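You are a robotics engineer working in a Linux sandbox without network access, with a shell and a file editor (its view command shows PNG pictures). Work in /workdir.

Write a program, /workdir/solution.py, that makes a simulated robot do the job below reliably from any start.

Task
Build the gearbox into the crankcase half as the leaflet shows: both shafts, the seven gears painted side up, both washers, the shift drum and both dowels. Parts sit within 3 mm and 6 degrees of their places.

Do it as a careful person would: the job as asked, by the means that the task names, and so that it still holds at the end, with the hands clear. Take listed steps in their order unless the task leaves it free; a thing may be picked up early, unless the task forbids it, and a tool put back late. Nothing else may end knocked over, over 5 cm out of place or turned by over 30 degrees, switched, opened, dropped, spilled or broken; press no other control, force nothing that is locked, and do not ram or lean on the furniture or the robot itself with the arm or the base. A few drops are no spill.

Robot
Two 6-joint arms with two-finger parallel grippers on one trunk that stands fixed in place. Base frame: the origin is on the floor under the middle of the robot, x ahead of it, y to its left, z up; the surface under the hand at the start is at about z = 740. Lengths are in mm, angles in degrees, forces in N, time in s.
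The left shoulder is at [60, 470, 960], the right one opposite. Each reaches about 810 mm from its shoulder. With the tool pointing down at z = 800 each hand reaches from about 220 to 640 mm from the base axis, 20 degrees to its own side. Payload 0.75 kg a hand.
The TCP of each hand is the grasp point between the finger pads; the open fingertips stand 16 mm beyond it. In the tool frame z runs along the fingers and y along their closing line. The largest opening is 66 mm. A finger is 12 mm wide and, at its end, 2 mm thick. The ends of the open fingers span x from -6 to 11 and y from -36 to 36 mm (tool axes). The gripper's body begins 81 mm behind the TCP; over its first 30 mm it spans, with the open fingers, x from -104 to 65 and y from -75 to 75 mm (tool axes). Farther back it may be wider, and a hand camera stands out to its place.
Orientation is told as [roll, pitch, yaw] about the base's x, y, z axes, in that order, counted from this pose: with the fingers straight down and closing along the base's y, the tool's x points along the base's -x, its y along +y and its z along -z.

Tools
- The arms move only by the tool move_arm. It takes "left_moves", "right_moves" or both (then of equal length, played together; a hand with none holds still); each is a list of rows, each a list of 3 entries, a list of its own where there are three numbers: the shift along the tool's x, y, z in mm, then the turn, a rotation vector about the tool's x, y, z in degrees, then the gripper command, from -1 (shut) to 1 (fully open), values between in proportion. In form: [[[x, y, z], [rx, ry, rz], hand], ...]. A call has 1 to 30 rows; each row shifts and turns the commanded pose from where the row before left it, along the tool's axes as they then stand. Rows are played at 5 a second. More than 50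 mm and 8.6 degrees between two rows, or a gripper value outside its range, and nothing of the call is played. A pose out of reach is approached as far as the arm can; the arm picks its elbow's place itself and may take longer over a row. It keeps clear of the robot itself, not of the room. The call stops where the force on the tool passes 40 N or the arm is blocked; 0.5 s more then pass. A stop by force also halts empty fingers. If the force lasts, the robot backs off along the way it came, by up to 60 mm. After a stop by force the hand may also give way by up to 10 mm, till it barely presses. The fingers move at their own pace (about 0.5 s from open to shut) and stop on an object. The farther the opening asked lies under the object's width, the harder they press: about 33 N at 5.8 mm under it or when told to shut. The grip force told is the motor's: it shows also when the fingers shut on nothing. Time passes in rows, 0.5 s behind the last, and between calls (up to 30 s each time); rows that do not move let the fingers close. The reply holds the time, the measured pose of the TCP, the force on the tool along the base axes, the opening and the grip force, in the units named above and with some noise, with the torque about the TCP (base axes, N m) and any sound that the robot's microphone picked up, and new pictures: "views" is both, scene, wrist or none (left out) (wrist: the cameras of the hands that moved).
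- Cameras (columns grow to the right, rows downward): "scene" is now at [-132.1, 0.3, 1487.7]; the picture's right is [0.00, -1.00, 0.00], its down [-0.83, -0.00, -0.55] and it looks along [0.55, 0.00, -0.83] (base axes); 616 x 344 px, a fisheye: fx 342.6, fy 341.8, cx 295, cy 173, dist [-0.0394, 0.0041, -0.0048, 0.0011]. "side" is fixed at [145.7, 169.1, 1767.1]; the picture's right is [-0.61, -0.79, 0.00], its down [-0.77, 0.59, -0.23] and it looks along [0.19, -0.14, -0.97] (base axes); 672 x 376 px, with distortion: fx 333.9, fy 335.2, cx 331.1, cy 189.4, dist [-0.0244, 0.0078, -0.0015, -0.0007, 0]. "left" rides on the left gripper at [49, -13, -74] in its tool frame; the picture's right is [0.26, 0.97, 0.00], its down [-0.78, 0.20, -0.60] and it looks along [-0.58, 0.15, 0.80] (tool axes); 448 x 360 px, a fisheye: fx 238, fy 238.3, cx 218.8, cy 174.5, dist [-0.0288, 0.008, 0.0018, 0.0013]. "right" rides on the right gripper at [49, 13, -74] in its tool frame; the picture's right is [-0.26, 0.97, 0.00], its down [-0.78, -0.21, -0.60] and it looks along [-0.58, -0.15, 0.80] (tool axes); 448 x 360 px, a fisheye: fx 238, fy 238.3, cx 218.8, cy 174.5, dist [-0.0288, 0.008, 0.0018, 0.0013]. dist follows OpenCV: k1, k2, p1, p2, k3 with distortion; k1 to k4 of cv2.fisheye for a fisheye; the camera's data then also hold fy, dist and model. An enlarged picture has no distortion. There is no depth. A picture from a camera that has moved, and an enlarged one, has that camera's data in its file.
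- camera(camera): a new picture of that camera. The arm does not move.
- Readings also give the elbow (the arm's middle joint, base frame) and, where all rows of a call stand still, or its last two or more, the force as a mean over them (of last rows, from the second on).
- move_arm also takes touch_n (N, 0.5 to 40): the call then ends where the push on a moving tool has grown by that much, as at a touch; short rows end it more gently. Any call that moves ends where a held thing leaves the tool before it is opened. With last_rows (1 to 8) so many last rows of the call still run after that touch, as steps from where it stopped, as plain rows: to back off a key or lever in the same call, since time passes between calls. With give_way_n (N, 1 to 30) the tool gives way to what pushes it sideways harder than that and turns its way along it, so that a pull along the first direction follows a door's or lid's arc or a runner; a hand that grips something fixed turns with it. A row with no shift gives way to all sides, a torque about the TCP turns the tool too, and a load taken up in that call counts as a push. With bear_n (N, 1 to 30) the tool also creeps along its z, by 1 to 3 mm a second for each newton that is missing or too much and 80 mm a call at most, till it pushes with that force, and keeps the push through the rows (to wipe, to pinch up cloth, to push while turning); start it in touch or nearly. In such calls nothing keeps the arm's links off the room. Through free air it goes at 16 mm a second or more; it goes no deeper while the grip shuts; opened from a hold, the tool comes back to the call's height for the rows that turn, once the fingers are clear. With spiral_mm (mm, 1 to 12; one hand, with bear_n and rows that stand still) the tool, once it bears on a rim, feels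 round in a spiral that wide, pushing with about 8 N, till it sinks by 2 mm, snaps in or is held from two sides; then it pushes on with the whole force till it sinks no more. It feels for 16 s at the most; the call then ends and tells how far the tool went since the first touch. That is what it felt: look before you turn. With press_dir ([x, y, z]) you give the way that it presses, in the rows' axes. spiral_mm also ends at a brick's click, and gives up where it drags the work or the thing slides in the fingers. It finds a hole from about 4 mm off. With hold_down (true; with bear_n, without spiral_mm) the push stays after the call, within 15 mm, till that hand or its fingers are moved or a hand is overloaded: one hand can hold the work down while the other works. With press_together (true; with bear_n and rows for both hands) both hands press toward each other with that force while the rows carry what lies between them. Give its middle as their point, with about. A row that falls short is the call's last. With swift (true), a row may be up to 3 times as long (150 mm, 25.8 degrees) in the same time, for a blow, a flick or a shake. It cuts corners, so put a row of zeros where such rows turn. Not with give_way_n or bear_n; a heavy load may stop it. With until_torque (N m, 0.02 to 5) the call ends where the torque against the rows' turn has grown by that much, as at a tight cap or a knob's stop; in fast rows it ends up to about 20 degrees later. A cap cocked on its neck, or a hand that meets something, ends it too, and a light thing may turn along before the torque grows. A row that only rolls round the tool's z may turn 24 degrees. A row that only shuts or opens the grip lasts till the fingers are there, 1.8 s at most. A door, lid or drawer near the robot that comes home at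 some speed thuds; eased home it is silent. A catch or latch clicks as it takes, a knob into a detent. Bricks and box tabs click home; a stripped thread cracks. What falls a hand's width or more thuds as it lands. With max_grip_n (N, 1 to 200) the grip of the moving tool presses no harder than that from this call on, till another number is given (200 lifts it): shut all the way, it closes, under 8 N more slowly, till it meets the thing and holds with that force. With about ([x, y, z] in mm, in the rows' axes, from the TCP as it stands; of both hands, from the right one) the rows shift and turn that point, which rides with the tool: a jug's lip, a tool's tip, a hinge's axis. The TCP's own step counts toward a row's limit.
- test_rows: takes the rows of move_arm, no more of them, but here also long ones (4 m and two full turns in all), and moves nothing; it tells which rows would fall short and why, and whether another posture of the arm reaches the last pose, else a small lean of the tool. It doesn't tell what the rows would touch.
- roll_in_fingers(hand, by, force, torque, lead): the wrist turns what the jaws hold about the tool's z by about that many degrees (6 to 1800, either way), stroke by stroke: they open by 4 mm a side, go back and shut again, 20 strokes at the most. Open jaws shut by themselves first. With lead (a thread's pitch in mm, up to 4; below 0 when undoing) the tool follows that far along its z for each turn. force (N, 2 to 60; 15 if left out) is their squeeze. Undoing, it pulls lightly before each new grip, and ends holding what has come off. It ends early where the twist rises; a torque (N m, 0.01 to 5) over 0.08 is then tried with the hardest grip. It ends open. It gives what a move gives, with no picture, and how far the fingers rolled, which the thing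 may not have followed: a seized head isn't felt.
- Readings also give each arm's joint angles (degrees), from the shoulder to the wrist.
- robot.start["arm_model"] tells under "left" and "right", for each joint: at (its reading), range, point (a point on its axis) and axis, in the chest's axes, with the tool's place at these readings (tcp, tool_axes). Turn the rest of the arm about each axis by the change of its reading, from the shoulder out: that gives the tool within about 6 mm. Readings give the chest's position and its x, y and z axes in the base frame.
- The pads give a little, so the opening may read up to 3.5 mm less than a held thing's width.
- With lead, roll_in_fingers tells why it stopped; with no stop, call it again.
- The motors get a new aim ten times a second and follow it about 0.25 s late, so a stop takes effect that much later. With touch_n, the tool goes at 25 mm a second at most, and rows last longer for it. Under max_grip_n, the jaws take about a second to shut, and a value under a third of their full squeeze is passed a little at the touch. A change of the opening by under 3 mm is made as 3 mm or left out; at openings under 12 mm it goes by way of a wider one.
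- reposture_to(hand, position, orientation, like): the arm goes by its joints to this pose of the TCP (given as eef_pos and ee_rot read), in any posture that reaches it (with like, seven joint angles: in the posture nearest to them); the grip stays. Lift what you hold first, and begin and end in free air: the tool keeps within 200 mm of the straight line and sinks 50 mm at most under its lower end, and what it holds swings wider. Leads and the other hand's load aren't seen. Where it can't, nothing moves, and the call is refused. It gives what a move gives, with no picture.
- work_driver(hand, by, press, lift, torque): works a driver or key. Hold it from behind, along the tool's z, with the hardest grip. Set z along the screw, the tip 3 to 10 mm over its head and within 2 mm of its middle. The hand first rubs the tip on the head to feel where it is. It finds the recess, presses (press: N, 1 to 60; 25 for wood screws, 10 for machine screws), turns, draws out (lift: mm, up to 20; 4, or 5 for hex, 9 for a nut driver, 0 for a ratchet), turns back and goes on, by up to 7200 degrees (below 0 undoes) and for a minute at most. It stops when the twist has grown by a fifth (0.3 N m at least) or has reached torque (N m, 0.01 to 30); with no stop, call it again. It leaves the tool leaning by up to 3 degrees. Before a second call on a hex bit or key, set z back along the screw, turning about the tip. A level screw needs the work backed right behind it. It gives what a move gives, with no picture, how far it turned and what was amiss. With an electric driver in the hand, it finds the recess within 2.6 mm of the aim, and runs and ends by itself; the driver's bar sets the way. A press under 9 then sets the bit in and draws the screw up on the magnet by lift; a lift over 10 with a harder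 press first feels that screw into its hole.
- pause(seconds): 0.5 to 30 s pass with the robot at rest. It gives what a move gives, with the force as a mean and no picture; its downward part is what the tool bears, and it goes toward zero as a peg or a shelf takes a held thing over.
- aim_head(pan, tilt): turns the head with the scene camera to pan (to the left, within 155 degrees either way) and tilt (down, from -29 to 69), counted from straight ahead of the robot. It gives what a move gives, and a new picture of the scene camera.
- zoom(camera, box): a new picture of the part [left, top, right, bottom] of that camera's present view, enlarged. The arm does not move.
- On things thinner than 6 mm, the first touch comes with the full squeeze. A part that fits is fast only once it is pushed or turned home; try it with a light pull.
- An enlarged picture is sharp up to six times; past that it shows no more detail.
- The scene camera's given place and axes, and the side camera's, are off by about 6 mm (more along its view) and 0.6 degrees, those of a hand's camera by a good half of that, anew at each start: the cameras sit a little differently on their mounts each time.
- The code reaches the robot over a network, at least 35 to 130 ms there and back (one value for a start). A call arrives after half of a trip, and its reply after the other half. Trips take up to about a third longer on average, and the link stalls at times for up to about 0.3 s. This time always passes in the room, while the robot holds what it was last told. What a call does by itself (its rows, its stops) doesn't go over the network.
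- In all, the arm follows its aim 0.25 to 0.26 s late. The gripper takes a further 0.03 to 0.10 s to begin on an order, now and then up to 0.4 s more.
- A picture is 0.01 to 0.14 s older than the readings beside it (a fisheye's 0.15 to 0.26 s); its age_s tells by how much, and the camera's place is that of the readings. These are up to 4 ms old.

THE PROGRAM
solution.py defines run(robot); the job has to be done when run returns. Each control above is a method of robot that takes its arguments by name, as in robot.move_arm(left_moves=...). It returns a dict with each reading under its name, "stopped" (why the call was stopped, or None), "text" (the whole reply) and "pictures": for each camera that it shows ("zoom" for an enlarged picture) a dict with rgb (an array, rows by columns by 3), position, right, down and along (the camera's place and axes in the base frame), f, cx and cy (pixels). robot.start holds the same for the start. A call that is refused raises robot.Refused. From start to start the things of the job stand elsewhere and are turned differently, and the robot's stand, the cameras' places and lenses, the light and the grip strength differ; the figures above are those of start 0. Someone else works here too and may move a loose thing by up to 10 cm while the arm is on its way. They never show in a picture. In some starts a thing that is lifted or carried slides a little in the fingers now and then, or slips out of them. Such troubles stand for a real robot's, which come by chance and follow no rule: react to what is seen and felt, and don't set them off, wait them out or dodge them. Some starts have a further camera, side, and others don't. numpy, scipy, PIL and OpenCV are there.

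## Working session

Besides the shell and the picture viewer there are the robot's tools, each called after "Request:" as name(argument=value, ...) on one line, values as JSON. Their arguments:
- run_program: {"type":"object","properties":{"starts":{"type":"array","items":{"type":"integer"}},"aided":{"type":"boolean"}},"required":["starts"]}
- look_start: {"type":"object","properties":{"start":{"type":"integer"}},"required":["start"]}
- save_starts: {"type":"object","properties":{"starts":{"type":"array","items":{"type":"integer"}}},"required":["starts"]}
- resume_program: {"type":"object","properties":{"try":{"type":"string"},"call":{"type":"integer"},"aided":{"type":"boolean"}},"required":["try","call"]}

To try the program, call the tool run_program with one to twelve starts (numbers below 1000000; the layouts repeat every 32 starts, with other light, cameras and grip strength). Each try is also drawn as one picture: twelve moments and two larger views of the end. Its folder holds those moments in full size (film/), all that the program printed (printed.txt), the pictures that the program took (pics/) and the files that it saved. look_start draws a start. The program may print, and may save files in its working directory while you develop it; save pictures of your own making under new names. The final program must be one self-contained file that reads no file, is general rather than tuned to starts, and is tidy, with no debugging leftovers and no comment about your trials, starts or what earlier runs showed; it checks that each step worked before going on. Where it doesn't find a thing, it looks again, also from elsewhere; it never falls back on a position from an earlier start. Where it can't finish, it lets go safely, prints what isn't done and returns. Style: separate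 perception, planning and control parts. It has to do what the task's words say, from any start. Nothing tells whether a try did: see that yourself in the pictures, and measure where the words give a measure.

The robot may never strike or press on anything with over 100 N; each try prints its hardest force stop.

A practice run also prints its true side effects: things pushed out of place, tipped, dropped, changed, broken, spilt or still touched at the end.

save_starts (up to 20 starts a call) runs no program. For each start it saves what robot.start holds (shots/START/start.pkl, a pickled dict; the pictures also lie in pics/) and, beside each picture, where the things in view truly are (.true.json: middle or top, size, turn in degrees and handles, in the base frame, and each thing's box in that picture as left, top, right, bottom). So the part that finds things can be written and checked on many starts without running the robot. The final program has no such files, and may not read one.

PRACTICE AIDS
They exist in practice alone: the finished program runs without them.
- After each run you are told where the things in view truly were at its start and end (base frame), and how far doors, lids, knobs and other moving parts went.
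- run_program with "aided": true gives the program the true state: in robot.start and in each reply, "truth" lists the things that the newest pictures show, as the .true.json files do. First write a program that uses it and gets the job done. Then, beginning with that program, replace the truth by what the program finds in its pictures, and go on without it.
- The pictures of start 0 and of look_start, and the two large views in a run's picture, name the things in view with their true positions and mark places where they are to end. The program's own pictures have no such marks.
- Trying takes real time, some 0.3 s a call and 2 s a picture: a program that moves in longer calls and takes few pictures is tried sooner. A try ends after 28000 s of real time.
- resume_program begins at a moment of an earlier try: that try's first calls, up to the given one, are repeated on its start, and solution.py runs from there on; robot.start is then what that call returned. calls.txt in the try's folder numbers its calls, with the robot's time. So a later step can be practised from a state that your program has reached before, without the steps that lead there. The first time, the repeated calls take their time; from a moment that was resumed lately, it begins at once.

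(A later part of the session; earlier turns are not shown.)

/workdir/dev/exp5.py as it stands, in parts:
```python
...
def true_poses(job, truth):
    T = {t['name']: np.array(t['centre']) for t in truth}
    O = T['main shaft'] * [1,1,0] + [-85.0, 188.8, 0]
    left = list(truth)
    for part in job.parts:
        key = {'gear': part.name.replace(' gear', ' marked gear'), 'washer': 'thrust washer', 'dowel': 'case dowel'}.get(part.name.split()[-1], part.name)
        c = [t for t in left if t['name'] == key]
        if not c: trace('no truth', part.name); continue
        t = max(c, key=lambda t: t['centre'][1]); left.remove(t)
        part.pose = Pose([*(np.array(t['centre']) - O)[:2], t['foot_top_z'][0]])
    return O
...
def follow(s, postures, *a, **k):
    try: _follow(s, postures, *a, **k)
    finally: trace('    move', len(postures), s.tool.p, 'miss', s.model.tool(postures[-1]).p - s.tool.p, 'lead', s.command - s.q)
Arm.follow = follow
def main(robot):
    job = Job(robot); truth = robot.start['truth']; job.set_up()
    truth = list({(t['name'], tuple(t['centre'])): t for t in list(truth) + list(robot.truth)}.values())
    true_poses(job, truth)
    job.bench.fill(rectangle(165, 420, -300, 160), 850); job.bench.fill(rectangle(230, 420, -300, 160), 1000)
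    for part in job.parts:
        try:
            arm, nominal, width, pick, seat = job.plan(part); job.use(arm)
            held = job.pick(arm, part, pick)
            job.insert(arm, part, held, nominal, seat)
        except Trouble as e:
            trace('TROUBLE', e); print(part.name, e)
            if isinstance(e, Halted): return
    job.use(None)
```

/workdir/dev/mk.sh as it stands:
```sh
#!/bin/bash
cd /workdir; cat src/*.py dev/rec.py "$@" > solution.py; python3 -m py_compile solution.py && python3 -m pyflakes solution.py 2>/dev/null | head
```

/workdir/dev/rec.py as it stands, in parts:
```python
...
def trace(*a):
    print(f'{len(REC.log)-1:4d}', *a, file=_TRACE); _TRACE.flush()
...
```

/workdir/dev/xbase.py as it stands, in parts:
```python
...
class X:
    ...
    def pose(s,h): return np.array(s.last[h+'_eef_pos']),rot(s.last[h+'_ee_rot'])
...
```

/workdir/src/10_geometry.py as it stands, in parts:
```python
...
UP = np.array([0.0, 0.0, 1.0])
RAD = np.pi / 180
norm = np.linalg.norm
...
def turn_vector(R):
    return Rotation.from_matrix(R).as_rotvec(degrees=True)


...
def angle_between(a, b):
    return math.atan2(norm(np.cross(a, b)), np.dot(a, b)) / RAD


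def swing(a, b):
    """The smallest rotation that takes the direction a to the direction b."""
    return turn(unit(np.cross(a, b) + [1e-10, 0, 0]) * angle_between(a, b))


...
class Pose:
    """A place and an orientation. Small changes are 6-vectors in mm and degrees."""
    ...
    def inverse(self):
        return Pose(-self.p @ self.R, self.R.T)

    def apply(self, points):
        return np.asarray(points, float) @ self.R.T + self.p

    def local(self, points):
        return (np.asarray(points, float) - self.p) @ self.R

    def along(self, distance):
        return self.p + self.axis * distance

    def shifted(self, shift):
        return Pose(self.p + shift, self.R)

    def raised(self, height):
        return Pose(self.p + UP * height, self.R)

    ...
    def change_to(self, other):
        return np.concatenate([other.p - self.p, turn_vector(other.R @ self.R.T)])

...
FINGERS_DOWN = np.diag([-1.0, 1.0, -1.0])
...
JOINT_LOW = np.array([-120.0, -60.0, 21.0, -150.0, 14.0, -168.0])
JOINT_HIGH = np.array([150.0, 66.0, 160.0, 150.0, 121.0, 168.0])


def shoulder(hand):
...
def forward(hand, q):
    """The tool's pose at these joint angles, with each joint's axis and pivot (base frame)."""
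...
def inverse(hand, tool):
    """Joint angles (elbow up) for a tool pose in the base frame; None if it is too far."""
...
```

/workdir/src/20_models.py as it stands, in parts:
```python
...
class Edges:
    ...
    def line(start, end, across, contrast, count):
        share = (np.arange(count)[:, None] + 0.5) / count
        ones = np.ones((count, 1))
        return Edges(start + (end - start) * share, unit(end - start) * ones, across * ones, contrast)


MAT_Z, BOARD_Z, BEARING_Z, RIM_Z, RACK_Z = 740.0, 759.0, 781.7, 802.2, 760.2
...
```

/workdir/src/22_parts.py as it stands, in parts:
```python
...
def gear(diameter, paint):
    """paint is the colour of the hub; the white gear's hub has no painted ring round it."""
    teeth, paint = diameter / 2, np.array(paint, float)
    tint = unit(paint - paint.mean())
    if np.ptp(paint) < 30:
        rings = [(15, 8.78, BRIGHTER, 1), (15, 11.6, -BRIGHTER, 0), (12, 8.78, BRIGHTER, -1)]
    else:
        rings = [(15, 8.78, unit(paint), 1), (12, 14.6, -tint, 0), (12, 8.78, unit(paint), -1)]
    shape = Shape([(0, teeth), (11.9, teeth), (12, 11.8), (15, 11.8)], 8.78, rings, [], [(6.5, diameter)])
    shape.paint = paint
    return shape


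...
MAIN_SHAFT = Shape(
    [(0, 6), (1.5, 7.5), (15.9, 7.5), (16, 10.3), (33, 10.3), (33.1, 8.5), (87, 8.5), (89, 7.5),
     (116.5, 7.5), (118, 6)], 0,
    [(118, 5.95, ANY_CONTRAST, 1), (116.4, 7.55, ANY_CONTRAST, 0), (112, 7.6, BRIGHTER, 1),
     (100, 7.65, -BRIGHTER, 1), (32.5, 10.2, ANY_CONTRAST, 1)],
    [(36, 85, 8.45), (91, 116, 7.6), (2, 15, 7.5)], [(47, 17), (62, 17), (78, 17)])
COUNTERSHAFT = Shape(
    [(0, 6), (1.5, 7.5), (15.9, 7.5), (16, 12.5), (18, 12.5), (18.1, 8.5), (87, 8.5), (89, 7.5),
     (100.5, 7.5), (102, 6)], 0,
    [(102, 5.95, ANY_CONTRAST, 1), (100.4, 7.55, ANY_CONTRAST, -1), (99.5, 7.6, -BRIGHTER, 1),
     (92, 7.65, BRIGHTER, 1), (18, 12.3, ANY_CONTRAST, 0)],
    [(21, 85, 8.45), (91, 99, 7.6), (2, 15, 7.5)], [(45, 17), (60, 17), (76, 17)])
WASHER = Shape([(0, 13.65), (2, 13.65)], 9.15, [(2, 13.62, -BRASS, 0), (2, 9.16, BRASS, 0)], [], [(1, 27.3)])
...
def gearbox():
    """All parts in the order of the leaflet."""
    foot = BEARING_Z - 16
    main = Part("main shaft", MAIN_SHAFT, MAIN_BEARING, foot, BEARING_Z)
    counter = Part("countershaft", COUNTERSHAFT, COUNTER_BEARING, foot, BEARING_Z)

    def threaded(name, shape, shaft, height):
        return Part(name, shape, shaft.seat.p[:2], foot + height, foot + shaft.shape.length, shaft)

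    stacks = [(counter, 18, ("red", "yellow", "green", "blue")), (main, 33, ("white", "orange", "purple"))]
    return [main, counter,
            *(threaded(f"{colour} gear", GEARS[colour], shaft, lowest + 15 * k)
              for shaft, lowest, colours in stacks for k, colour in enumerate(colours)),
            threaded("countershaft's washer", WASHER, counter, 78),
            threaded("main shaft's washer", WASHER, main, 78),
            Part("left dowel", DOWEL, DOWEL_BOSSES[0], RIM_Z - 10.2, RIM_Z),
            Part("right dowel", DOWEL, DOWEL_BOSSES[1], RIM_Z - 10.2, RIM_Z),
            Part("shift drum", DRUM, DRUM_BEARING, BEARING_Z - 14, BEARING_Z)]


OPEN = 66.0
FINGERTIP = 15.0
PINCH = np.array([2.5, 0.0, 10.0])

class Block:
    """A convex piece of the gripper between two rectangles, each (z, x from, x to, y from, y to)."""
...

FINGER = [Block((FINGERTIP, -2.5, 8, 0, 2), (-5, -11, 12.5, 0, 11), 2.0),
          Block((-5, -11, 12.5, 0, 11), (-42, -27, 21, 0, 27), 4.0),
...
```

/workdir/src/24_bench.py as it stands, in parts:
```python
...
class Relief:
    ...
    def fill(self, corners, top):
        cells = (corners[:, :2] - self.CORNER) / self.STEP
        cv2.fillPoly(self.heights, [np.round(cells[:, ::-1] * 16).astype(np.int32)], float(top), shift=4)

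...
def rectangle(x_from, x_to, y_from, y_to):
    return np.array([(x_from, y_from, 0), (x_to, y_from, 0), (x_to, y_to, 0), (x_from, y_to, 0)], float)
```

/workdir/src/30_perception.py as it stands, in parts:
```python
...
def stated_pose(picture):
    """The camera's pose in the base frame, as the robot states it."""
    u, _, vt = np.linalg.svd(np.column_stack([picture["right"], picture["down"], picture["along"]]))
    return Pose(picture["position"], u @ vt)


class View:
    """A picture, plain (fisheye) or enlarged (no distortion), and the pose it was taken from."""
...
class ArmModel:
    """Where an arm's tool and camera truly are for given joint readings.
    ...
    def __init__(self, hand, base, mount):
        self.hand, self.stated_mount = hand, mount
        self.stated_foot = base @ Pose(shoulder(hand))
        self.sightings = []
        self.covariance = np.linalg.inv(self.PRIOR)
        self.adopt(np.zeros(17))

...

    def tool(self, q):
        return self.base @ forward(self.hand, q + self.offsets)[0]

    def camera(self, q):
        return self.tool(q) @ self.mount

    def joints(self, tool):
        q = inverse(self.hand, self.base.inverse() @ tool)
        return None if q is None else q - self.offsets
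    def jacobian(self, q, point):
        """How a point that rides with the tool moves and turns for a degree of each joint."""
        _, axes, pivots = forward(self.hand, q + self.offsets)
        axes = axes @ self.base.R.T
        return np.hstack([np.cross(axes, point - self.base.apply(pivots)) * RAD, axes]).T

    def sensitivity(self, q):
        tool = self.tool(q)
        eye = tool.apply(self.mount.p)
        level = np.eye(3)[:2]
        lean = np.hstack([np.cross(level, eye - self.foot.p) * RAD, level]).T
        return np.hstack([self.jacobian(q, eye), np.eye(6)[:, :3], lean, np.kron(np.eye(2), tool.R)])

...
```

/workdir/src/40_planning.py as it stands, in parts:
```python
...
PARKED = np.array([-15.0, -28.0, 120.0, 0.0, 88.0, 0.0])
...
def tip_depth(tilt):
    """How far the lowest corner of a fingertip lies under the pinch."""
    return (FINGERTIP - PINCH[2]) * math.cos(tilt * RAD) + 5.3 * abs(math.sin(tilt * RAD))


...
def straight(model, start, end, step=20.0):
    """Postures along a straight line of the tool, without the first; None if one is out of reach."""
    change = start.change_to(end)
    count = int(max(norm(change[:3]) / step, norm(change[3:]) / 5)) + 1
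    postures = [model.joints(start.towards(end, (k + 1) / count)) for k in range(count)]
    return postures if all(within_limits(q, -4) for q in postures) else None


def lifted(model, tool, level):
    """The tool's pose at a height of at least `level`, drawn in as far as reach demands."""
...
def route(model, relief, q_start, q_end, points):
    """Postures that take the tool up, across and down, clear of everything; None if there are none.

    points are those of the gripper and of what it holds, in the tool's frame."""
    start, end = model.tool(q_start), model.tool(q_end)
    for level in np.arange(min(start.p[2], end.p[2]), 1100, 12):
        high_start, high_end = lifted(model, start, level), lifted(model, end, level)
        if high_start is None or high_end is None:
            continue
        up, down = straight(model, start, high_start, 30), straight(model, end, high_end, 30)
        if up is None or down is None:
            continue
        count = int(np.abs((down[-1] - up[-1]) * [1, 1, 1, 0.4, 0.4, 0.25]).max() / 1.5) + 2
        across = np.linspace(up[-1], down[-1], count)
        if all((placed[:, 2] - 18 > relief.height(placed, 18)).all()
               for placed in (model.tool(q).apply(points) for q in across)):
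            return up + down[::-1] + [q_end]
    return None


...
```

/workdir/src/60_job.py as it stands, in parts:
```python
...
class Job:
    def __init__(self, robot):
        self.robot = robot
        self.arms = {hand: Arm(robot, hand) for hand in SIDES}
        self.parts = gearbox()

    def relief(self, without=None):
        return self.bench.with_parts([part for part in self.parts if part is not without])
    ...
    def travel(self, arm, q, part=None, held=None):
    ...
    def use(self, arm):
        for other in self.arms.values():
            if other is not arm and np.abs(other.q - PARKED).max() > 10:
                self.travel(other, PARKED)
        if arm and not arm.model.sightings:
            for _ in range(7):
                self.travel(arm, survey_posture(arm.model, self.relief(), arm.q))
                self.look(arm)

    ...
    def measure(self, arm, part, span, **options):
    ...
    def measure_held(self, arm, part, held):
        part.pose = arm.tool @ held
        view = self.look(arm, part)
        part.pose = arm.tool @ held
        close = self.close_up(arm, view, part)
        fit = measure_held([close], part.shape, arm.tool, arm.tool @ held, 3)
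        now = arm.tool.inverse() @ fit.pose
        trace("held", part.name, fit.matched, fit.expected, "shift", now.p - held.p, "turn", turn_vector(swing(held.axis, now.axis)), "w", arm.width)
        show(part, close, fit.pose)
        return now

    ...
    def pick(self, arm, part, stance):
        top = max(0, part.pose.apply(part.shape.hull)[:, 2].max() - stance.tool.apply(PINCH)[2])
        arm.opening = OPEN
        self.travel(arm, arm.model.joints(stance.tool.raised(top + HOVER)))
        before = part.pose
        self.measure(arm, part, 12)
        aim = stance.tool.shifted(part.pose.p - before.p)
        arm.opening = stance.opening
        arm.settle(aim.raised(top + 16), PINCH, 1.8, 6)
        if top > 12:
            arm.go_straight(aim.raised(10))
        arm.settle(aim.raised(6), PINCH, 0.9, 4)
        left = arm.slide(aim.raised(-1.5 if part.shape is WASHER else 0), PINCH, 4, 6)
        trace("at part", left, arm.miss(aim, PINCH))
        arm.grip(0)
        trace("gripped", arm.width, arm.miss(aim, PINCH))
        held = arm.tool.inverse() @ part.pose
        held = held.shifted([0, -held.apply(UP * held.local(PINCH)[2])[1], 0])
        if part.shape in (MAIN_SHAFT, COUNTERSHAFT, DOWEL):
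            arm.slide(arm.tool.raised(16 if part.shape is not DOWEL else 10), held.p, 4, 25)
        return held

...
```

```bash
cd /workdir && python3 - <<'E'
import re
def sub(path, a, b, count=1):
    s=open(path).read()
    assert a in s, (path, a)
    open(path,'w').write(s.replace(a,b,count))
sub('src/22_parts.py','FINGERTIP = 15.0\nPINCH = np.array([2.5, 0.0, 10.0])','FINGERTIP = 16.3\nPINCH = np.array([2.5, 0.0, 11.0])')
sub('src/22_parts.py','[(6.5, diameter)]','[(8, diameter)]')
sub('src/22_parts.py','Block((FINGERTIP, -2.5, 8, 0, 2)','Block((FINGERTIP, -3.3, 8.3, 0, 2)')
sub('src/22_parts.py','foot = BEARING_Z - 16','foot = BEARING_Z - 15.6')
sub('src/40_planning.py','5.3 * abs','5.8 * abs')
sub('src/40_planning.py','return up + down[::-1] + [q_end]','postures = [q_start, *up, *down[::-1], q_end]\n            return [b for a, b in zip(postures, postures[1:]) if np.abs(b - a).max() > 0.3] or [q_end]')
sub('src/30_perception.py','''        self.sightings = []
''','''        self.sightings = []
        self.fingers = Pose()
''')
sub('src/30_perception.py','''    def tool(self, q):
        return self.base @ forward(self.hand, q + self.offsets)[0]

    def camera(self, q):
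        return self.tool(q) @ self.mount

    def joints(self, tool):
        q = inverse(self.hand, self.base.inverse() @ tool)''','''    def gripper(self, q):
        return self.base @ forward(self.hand, q + self.offsets)[0]

    def tool(self, q):
        return self.gripper(q) @ self.fingers

    def camera(self, q):
        return self.gripper(q) @ self.mount

    def joints(self, tool):
        q = inverse(self.hand, self.base.inverse() @ tool @ self.fingers.inverse())''')
sub('src/30_perception.py','''        tool = self.tool(q)
        eye''','''        tool = self.gripper(q)
        eye''')
E
cat > src/50_control.py <<'E'
# ======================================================================================
# Control
# ======================================================================================

class Trouble(Exception):
    """A step did not work out."""


class Halted(Trouble):
    """The robot ended a move before its last row."""


class Lost(Trouble):
    """The part has left the fingers."""


class Arm:
    """One arm. It brings the true tool where it is wanted, though the joints are soft and stick.

    A joint rests at its command less a lead: its sag, its friction against the way it moves,
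    and a bias, which is measured in free air."""
    SAG = np.array([0, 1.1, 0.57, 3.3, 2.5, 0])
    FRICTION = np.array([0.14, 0.42, 0.24, 0.12, 0.15, 0.16])
    FRICTION_BY_LOAD = np.array([0, 0.45, 0, 0, 0, 0])

    def __init__(self, robot, hand):
        self.robot, self.hand = robot, hand
        self.take(robot.start)
        self.command, self.bias, self.side = self.q, np.zeros(6), np.zeros(6)
        self.opening = OPEN
        self.held_width = None
        self.stated_mount = self.reading.inverse() @ stated_pose(robot.start["pictures"][hand])
        self.model = ArmModel(hand, Pose(), self.stated_mount)

    def take(self, reply):
        R = Rotation.from_euler("xyz", reply[self.hand + "_ee_rot"], degrees=True).as_matrix()
        self.reading = Pose(reply[self.hand + "_eef_pos"], R @ FINGERS_DOWN)
        self.q = inverse(self.hand, self.reading)
        self.angles = list(reply[self.hand + "_joint angles"])
        self.width = reply[self.hand + "_width"]
        self.force = np.array(reply[self.hand + "_wrist_force"])

    @property
    def tool(self):
        return self.model.tool(self.q)

    def lead(self, q, side):
        tool, axes, pivots = forward(self.hand, q)
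        load = np.zeros(6)
        for place, weight, borne_by in [(pivots[2], 1.0, 2), (pivots[4], 1.0, 4), (tool.along(-90), 1.2, 6)]:
            load[:borne_by] += weight / 1000 * (np.cross(UP, place - pivots) * axes).sum(1)[:borne_by]
        return self.bias - self.SAG * load + side * (self.FRICTION + self.FRICTION_BY_LOAD * np.abs(load))

    def anchor(self):
        """Makes the present pose the commanded one, for where the robot has chosen its own."""
        self.take(self.robot.pause(seconds=0.5))
        turn_angles = Rotation.from_matrix(self.reading.R @ FINGERS_DOWN).as_euler("xyz", degrees=True)
        self.command, self.side, self.bias = self.q, np.zeros(6), np.zeros(6)
        try:
            self.take(self.robot.reposture_to(hand=self.hand, position=self.reading.p.tolist(),
                                              orientation=turn_angles.tolist(), like=self.angles))
        except self.robot.Refused:
            pass

    def play_rows(self, steps, **options):
        grip = float(np.clip(2 * self.opening / OPEN - 1, -1, 1))
        rows = [[step.p.tolist(), turn_vector(step.R).tolist(), grip] for step in steps]
        reply = self.robot.move_arm(**{self.hand + "_moves": rows}, **options)
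        self.take(reply)
        return reply

    def check_hold(self):
        if self.held_width is not None and self.width < min(self.held_width - 5, self.held_width / 2):
            self.held_width = None
            raise Lost("it left the fingers")

    def send(self, commands):
        """Commands these postures, one row each."""
        for first in range(0, len(commands), 30):
            batch = commands[first:first + 30]
            poses = [forward(self.hand, q)[0] for q in [self.command] + batch]
            reply = self.play_rows([a.inverse() @ b for a, b in zip(poses, poses[1:])])
            self.command = batch[-1]
            if reply["stopped"] or "out of reach" in reply["text"]:
                self.anchor()
                self.check_hold()
                raise Halted(reply["stopped"] or "a pose was out of reach")
            self.check_hold()

    def rows_between(self, start, end, pace):
        """Postures from one to another that lie near enough together to be rows."""
        count = 1
        while True:
            postures = np.linspace(start, end, count + 1)
            poses = [forward(self.hand, q)[0] for q in postures]
            steps = np.array([a.change_to(b) for a, b in zip(poses, poses[1:])])
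            excess = max(norm(steps[:, :3], axis=1).max() / pace, norm(steps[:, 3:], axis=1).max() / 8)
            if excess <= 1:
                return list(postures[1:])
            count = max(count + 1, int(count * excess))

    def follow(self, postures, pace=40.0, still=0, push=None):
        """Goes through these postures. Without a push on the commands it is taken to be in free air."""
        commands, before = [self.command], self.q
        extra = np.zeros(6) if push is None else push
        if np.abs(postures[-1] - self.q).max() > 15:
            self.bias *= 0.3
        for q in postures:
            side = np.clip((q - before) / 0.04, -1, 1)
            if abs(side[1] - self.side[1]) > 0.7 and abs(side[1]) == 1:
                commands += self.rows_between(commands[-1], before + self.lead(before, side) + extra, 40)
            commands += self.rows_between(commands[-1], q + self.lead(q, side) + extra, pace)
            before, self.side = q, side
        self.send(commands[1:] + commands[-1:] * still)
        if push is None:
            self.bias += 0.55 * np.abs(self.side) * np.clip(before - self.q, -1, 1)

    def correction(self, aim, point, height_matters, leeway, trifle=0.0):
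        """The joints' change that brings a point of the tool to where the aim has it.

        A turn within the leeway is left. The shoulder sticks most, so it is not raised by a
        trifle; the other joints make up for it."""
        tool = self.tool
        miss = np.concatenate([aim.apply(point) - tool.apply(point), turn_vector(aim.R @ tool.R.T)])
        miss[3:] *= np.clip(1 - leeway / (norm(miss[3:]) + 1e-6), 0, 1)
        weights = np.array([10, 10, height_matters, 2.5, 2.5, 1.0])
        J = self.model.jacobian(self.q, tool.apply(point)) * weights[:, None]
        damping = np.full(6, 0.3)
        move = np.linalg.solve(J.T @ J + np.diag(damping), J.T @ (miss * weights))
        if -trifle < move[1] < trifle / 3:
            damping[1] = 1e6
            move = np.linalg.solve(J.T @ J + np.diag(damping), J.T @ (miss * weights))
        return move

    def miss(self, aim, point):
        return aim.apply(point) - self.tool.apply(point)

    def settle(self, aim, point, sideways, height, rounds=8):
        """Brings a point of the tool to where the aim has it, in free air."""
        for _ in range(rounds):
            miss = self.miss(aim, point)
            if norm(miss[:2]) < sideways and abs(miss[2]) < height and angle_between(aim.axis, self.tool.axis) < 1.0:
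                break
            self.follow([self.q + self.correction(aim, point, 1.5 / height, 0.4, 0.4)], pace=25)

    def slide(self, aim, point, step, force, near=0.7):
        """Takes a point of the tool straight up or down till it is near the aim, a step at a time.

        It gives up where it is stuck and pushes with this force. Returns the height that is left."""
        way, push, stuck = np.sign(self.miss(aim, point)[2]), np.zeros(6), 0
        for _ in range(60):
            left, pressure = way * self.miss(aim, point)[2], -way * self.force[2]
            if left < near or (stuck and pressure > force) or pressure > force + 12 or stuck > 7:
                break
            J = self.model.jacobian(self.q, self.tool.apply(point))
            push = np.linalg.solve(J.T @ J + 0.01 * np.eye(6), J.T @ (J @ push * [0.7, 0.7, 1, 0.7, 0.7, 0.7]))
            yielding = (J[2] ** 2 / JOINT_STIFFNESS).sum()
            stride = min(left, step, yielding * (6 if pressure > force - 4 else 16))
            wanted = self.q + self.correction(aim.raised(-way * (left - stride)), point, 6, 1.2)
            self.follow([wanted], pace=8, push=push)
            push = push + 0.7 * (wanted - self.q)
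            stuck = stuck + 1 if left - way * self.miss(aim, point)[2] < 0.4 * stride else 0
        return way * self.miss(aim, point)[2]

    def feel_in(self, width, force):
        """Lets the robot bear down and feel round for a hole."""
        reply = self.play_rows([Pose()], bear_n=force, spiral_mm=width, press_dir=(-UP @ self.tool.R).tolist())
        trace("felt", self.tool.p, [line for line in reply["text"].split("\n") if not line.startswith(("left", "right", "chest", "head"))])
        self.anchor()
        trace("anchored", self.tool.p)
        self.check_hold()

    def ease(self):
        """Takes the push off."""
        self.follow([self.q], push=np.zeros(6))

    def go_straight(self, goal, pace=25.0):
        postures = straight(self.model, self.tool, goal, 12)
        if postures is None:
            raise Trouble("the way is out of reach")
        self.follow(postures, pace)

    def rise(self, height):
        self.go_straight(lifted(self.model, self.tool, self.tool.p[2] + height) or self.tool)

    def grip(self, opening):
        self.opening, self.held_width = opening, None
        self.send([self.command] * 2)

    def picture(self, box=None):
        """A view from the hand's camera, placed by the arm's model."""
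        if box is None:
            picture = self.robot.camera(camera=self.hand)["pictures"][self.hand]
        else:
            picture = self.robot.zoom(camera=self.hand, box=box)["pictures"]["zoom"]
        self.reading = stated_pose(picture) @ self.stated_mount.inverse()
        self.q = inverse(self.hand, self.reading)
        return View(picture, self.model.camera(self.q))


E
python3 - <<'E'
def sub(path, a, b, count=1):
    s=open(path).read()
    assert a in s, (path, a)
    open(path,'w').write(s.replace(a,b,count))
sub('/workdir/src/10_geometry.py','JOINT_HIGH = np.array([150.0, 66.0, 160.0, 150.0, 121.0, 168.0])\n','JOINT_HIGH = np.array([150.0, 66.0, 160.0, 150.0, 121.0, 168.0])\nJOINT_STIFFNESS = np.array([43, 220, 200, 10, 37, 10]) * 1000 * RAD**2  # N mm a square degree\n')
p='/workdir/src/60_job.py'
sub(p,'''        if arm and not arm.model.sightings:''','''        if arm is not self.working:
            self.working = arm
            if arm:
                arm.anchor()
        if arm and not arm.model.sightings:''')
sub(p,'''        self.parts = gearbox()
''','''        self.parts = gearbox()
        self.working = None
''')
sub(p,'''        for other in self.arms.values():
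            if other is not arm and np.abs(other.q - PARKED).max() > 10:
                self.travel(other, PARKED)
''','''        if self.working not in (None, arm):
            self.travel(self.working, PARKED)
''')
s=open(p).read()
i=s.index('        left = arm.slide(aim.raised(-1.5 if')
s=s[:i]+'''        left = arm.slide(aim.raised(-2.5 if part.shape is WASHER else 0), PINCH, 4 if part.shape is not WASHER else 2.5, 6, 0.9)
        trace("at part", left, arm.miss(aim, PINCH), arm.force)
        arm.grip(0)
        arm.held_width = arm.width
        trace("gripped", arm.width, arm.miss(aim, PINCH), arm.force)
        held = arm.tool.inverse() @ part.pose
        held = held.shifted([0, -held.apply(UP * held.local(PINCH)[2])[1], 0])
        if part.shape in (MAIN_SHAFT, COUNTERSHAFT):
            arm.slide(arm.tool.raised(17), held.p, 6, 22, 1.5)
        return held

    def insert(self, arm, part, held, nominal, stance):
        low = (stance.tool @ nominal).p[2]
        self.travel(arm, arm.model.joints(stance.tool.raised(part.mouth - low + 22)), part, held)
        held = self.measure_held(arm, part, held)
        target = part.seat.p.copy()
        if part.carrier:
            target[:2] = part.carrier.pose.along(part.carrier.shape.length)[:2]
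        R = swing(stance.tool.R @ held.axis, UP) @ stance.tool.R
        aim = Pose(np.array([*target[:2], low]) - R @ held.p, R)
        depth = part.mouth - low
        arm.settle(aim.raised(depth + 10), held.p, 2.0, 5)
        arm.settle(aim.raised(depth + 4), held.p, 0.8 if part.carrier else 0.45, 2.5)
        trace("over mouth", arm.miss(aim.raised(depth), held.p))
        left = arm.slide(aim.raised(max(0, depth - 6)), held.p, 3, 7, 1.5)
        trace("entered", left, arm.miss(aim, held.p), arm.force)
        if left > 2.5:
            arm.feel_in(3, 6)
            trace("after feeling", arm.miss(aim, held.p))
        if arm.miss(aim, held.p)[2] < -2:
            left = arm.slide(aim.raised(0 if part.carrier else -6), held.p, 12 if part.carrier else 4, 10, 2)
        trace("down", left, arm.miss(aim, held.p), arm.force)
        if arm.force[2] > 6:
            arm.ease()
        arm.grip(stance.opening)
        part.pose = Pose([*target[:2], part.seat.p[2]])
        top = max(part.mouth, part.pose.along(part.shape.length)[2])
        arm.rise(top - arm.tool.apply(PINCH)[2] + 25)
        arm.grip(OPEN)
        self.measure(arm, part, 2, tilt=1, lift=3)
        trace("seat miss", part.pose.p - part.seat.p)


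'''
s=s.replace('''        now = arm.tool.inverse() @ fit.pose
''','''        off_middle = arm.tool.local(fit.pose.along(fit.pose.local(arm.tool.apply(PINCH))[2]))[1]
        if fit.share > 0.5:
            arm.model.fingers = arm.model.fingers.shifted([0, 0.6 * off_middle, 0])
        now = arm.tool.inverse() @ fit.pose
''')
open(p,'w').write(s)
E
cat > dev/exp5b.py <<'E'
ONLY = ['left dowel', 'right dowel', 'shift drum', 'countershaft', "countershaft's washer", 'main shaft', "main shaft's washer"]
E
python3 - <<'E'
p='/workdir/dev/exp5.py'
s=open(p).read()
s=s.replace("    for part in job.parts:\n        try:","    for part in [p for n in ONLY for p in job.parts if p.name == n and p.pose is not None]:\n        try:")
s=s.replace("'lead', s.command - s.q)","'F', s.force, 'lead', s.command - s.q)")
s=s.replace("job.bench.fill(rectangle(165, 420, -300, 160), 850); job.bench.fill(rectangle(230, 420, -300, 160), 1000)","job.bench.fill(rectangle(165, 420, -300, 160), 850); job.bench.fill(rectangle(230, 420, -300, 160), 1000)\n    for p in job.parts[9:11]: p.seat.p[2] = 766 + (18 if 'counter' in p.name else 33)")
s=s.replace("if isinstance(e, Halted): return","if isinstance(e, Halted): return\n            arm.grip(OPEN)")
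open(p,'w').write(s)
E
dev/mk.sh dev/exp5.py dev/exp5b.py
```

```text
(no output)
```

Request:
run_program(starts=[0,6,18,28], aided=true)

```text
start 0: the program ran to its end; ended at 285 s after 248 calls; force stops 0; side effects: none; picture: runs/013_start0/film.png
truly, at the start (base frame, mm): main shaft middle [500.0, -205.0, 803.0], turned 90.0 degrees; countershaft middle [450.0, -255.0, 795.0], turned 90.0 degrees; red marked gear middle [456.0, 224.0, 748.0], turned 156.0 degrees; yellow marked gear middle [637.0, 203.0, 748.0], turned -73.0 degrees; green marked gear middle [419.0, 149.0, 748.0], turned -180.0 degrees; blue marked gear middle [269.0, -80.0, 748.0], turned -63.0 degrees; white marked gear middle [239.0, 162.0, 748.0], turned 0.0 degrees; orange marked gear middle [247.0, 27.0, 748.0], turned -61.0 degrees; purple marked gear middle [302.0, 195.0, 748.0], turned 158.0 degrees; thrust washer middle [282.0, -200.0, 748.0], turned 90.0 degrees; case dowel middle [282.0, -336.0, 750.0], turned 117.0 degrees; thrust washer middle [264.0, -293.0, 741.0], turned 56.0 degrees; case dowel middle [366.0, -306.0, 750.0], turned 103.0 degrees; shift drum middle [232.0, -195.0, 785.0], turned 158.0 degrees; yellow bullet plug middle [324.0, -386.0, 746.0], turned 0.0 degrees; red bullet plug middle [252.0, -386.0, 746.0], turned 0.0 degrees
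truly, at the end (base frame, mm): main shaft middle [415.0, -16.0, 825.0], turned 149.0 degrees; countershaft middle [415.0, -55.0, 817.0], turned 170.0 degrees; red marked gear middle [456.0, 224.0, 748.0], turned 156.0 degrees; yellow marked gear middle [637.0, 203.0, 748.0], turned -73.0 degrees; green marked gear middle [419.0, 149.0, 748.0], turned -180.0 degrees; blue marked gear middle [269.0, -80.0, 748.0], turned -63.0 degrees; white marked gear middle [239.0, 162.0, 748.0], turned 0.0 degrees; orange marked gear middle [247.0, 27.0, 748.0], turned -61.0 degrees; purple marked gear middle [302.0, 195.0, 748.0], turned 158.0 degrees; thrust washer middle [415.0, -55.0, 786.0], turned 9.0 degrees; case dowel middle [347.0, -127.0, 804.0], turned 127.0 degrees; thrust washer middle [273.0, -285.0, 741.0], turned 63.0 degrees; case dowel middle [354.0, 88.0, 804.0], turned 79.0 degrees; shift drum middle [453.0, -94.0, 813.0], turned -122.0 degrees; white bullet plug middle [288.0, -416.0, 746.0], turned 0.0 degrees; green bullet plug middle [360.0, -436.0, 746.0], turned 0.0 degrees
main shaft's washer it left the fingers
calls 249 real 206 cpu 15

start 6: the program ran to its end; ended at 352 s after 279 calls; force stops 0; side effects: none; picture: runs/013_start6/film.png
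truly, at the start (base frame, mm): main shaft middle [550.0, -155.0, 803.0], turned 90.0 degrees; countershaft middle [500.0, -205.0, 795.0], turned 90.0 degrees; red marked gear middle [557.0, 301.0, 748.0], turned -3.0 degrees; yellow marked gear middle [460.0, 244.0, 748.0], turned 98.0 degrees; green marked gear middle [307.0, 59.0, 748.0], turned 114.0 degrees; blue marked gear middle [367.0, 266.0, 748.0], turned -88.0 degrees; white marked gear middle [525.0, 211.0, 748.0], turned 82.0 degrees; orange marked gear middle [314.0, 203.0, 748.0], turned 174.0 degrees; purple marked gear middle [335.0, -61.0, 748.0], turned 73.0 degrees; thrust washer middle [335.0, -133.0, 741.0], turned 82.0 degrees; case dowel middle [358.0, -263.0, 750.0], turned 154.0 degrees; thrust washer middle [288.0, -215.0, 741.0], turned 77.0 degrees; case dowel middle [288.0, 1.0, 750.0], turned -40.0 degrees; shift drum middle [285.0, -137.0, 785.0], turned 135.0 degrees; red bullet plug middle [302.0, -336.0, 746.0], turned 0.0 degrees; yellow bullet plug middle [374.0, -336.0, 746.0], turned 0.0 degrees
truly, at the end (base frame, mm): main shaft middle [465.0, 34.0, 825.0], turned 148.0 degrees; countershaft middle [465.0, -5.0, 817.0], turned 98.0 degrees; red marked gear middle [557.0, 301.0, 748.0], turned -3.0 degrees; yellow marked gear middle [460.0, 244.0, 748.0], turned 98.0 degrees; green marked gear middle [307.0, 59.0, 748.0], turned 114.0 degrees; blue marked gear middle [367.0, 266.0, 748.0], turned -88.0 degrees; white marked gear middle [525.0, 211.0, 748.0], turned 82.0 degrees; orange marked gear middle [314.0, 203.0, 748.0], turned 174.0 degrees; purple marked gear middle [335.0, -61.0, 748.0], turned 73.0 degrees; thrust washer middle [466.0, -4.0, 786.0], turned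 10.0 degrees; thrust washer middle [465.0, 34.0, 801.0], turned -47.0 degrees; case dowel middle [402.0, 142.0, 807.0], turned -3.0 degrees; shift drum middle [503.0, -44.0, 813.0], turned 125.0 degrees; white bullet plug middle [338.0, -366.0, 746.0], turned 0.0 degrees; red bullet plug middle [302.0, -336.0, 746.0], turned 0.0 degrees; green bullet plug middle [410.0, -386.0, 746.0], turned 0.0 degrees
calls 280 real 253 cpu 18

start 18: the program ran to its end; ended at 327 s after 256 calls; force stops 0; side effects: none; picture: runs/013_start18/film.png
truly, at the start (base frame, mm): main shaft middle [550.0, -205.0, 803.0], turned 90.0 degrees; countershaft middle [500.0, -255.0, 795.0], turned 90.0 degrees; red marked gear middle [521.0, 154.0, 748.0], turned 178.0 degrees; yellow marked gear middle [420.0, 222.0, 748.0], turned -10.0 degrees; green marked gear middle [582.0, 228.0, 748.0], turned -33.0 degrees; blue marked gear middle [317.0, 183.0, 748.0], turned -107.0 degrees; white marked gear middle [287.0, 130.0, 748.0], turned 3.0 degrees; orange marked gear middle [282.0, -16.0, 748.0], turned 58.0 degrees; purple marked gear middle [352.0, -23.0, 748.0], turned -81.0 degrees; thrust washer middle [321.0, -159.0, 741.0], turned 113.0 degrees; case dowel middle [278.0, -324.0, 750.0], turned -44.0 degrees; thrust washer middle [339.0, -293.0, 741.0], turned 120.0 degrees; case dowel middle [339.0, -68.0, 750.0], turned -90.0 degrees; shift drum middle [298.0, -167.0, 785.0], turned 134.0 degrees; red bullet plug middle [302.0, -386.0, 746.0], turned 0.0 degrees; yellow bullet plug middle [374.0, -386.0, 746.0], turned 0.0 degrees
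truly, at the end (base frame, mm): main shaft middle [465.0, -16.0, 825.0], turned 148.0 degrees; countershaft middle [465.0, -55.0, 817.0], turned 62.0 degrees; red marked gear middle [521.0, 154.0, 748.0], turned 178.0 degrees; yellow marked gear middle [420.0, 222.0, 748.0], turned -10.0 degrees; green marked gear middle [582.0, 228.0, 748.0], turned -33.0 degrees; blue marked gear middle [317.0, 183.0, 748.0], turned -107.0 degrees; white marked gear middle [287.0, 130.0, 748.0], turned 3.0 degrees; orange marked gear middle [282.0, -16.0, 748.0], turned 58.0 degrees; purple marked gear middle [352.0, -23.0, 748.0], turned -81.0 degrees; thrust washer middle [466.0, -55.0, 786.0], turned -177.0 degrees; case dowel middle [397.0, -127.0, 804.0], turned -24.0 degrees; thrust washer middle [338.0, -293.0, 741.0], turned 106.0 degrees; case dowel middle [404.0, 88.0, 804.0], turned -109.0 degrees; shift drum middle [503.0, -94.0, 813.0], turned 123.0 degrees; white bullet plug middle [338.0, -416.0, 746.0], turned 0.0 degrees; red bullet plug middle [302.0, -386.0, 746.0], turned 0.0 degrees
main shaft's washer it left the fingers
calls 257 real 231 cpu 17

start 28: the program ran to its end; ended at 381 s after 279 calls; force stops 0; side effects: none; picture: runs/013_start28/film.png
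truly, at the start (base frame, mm): main shaft middle [500.0, -155.0, 803.0], turned 90.0 degrees; countershaft middle [450.0, -205.0, 795.0], turned 90.0 degrees; red marked gear middle [486.0, 207.0, 748.0], turned -153.0 degrees; yellow marked gear middle [387.0, 234.0, 748.0], turned 89.0 degrees; green marked gear middle [404.0, 309.0, 748.0], turned 96.0 degrees; blue marked gear middle [278.0, 237.0, 748.0], turned 50.0 degrees; white marked gear middle [230.0, 159.0, 748.0], turned -37.0 degrees; orange marked gear middle [246.0, 6.0, 748.0], turned -109.0 degrees; purple marked gear middle [229.0, -65.0, 748.0], turned -44.0 degrees; thrust washer middle [244.0, -131.0, 741.0], turned 87.0 degrees; case dowel middle [556.0, 73.0, 750.0], turned -87.0 degrees; thrust washer middle [245.0, -215.0, 741.0], turned 122.0 degrees; case dowel middle [287.0, 83.0, 750.0], turned 1.0 degrees; shift drum middle [308.0, -74.0, 785.0], turned 177.0 degrees; yellow bullet plug middle [324.0, -336.0, 746.0], turned 0.0 degrees; red bullet plug middle [252.0, -336.0, 746.0], turned 0.0 degrees
truly, at the end (base frame, mm): main shaft middle [415.0, 34.0, 825.0], turned 144.0 degrees; countershaft middle [415.0, -5.0, 817.0], turned 43.0 degrees; red marked gear middle [486.0, 207.0, 748.0], turned -153.0 degrees; yellow marked gear middle [387.0, 234.0, 748.0], turned 89.0 degrees; green marked gear middle [404.0, 309.0, 748.0], turned 96.0 degrees; blue marked gear middle [278.0, 237.0, 748.0], turned 50.0 degrees; white marked gear middle [230.0, 159.0, 748.0], turned -37.0 degrees; orange marked gear middle [246.0, 6.0, 748.0], turned -109.0 degrees; purple marked gear middle [229.0, -65.0, 748.0], turned -44.0 degrees; thrust washer middle [416.0, -5.0, 786.0], turned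 -103.0 degrees; case dowel middle [347.0, -77.0, 804.0], turned -175.0 degrees; thrust washer middle [415.0, 34.0, 801.0], turned 9.0 degrees; case dowel middle [354.0, 138.0, 804.0], turned -38.0 degrees; shift drum middle [453.0, -44.0, 813.0], turned -142.0 degrees; white bullet plug middle [288.0, -366.0, 746.0], turned 0.0 degrees; green bullet plug middle [360.0, -386.0, 746.0], turned 0.0 degrees
calls 280 real 267 cpu 19
```

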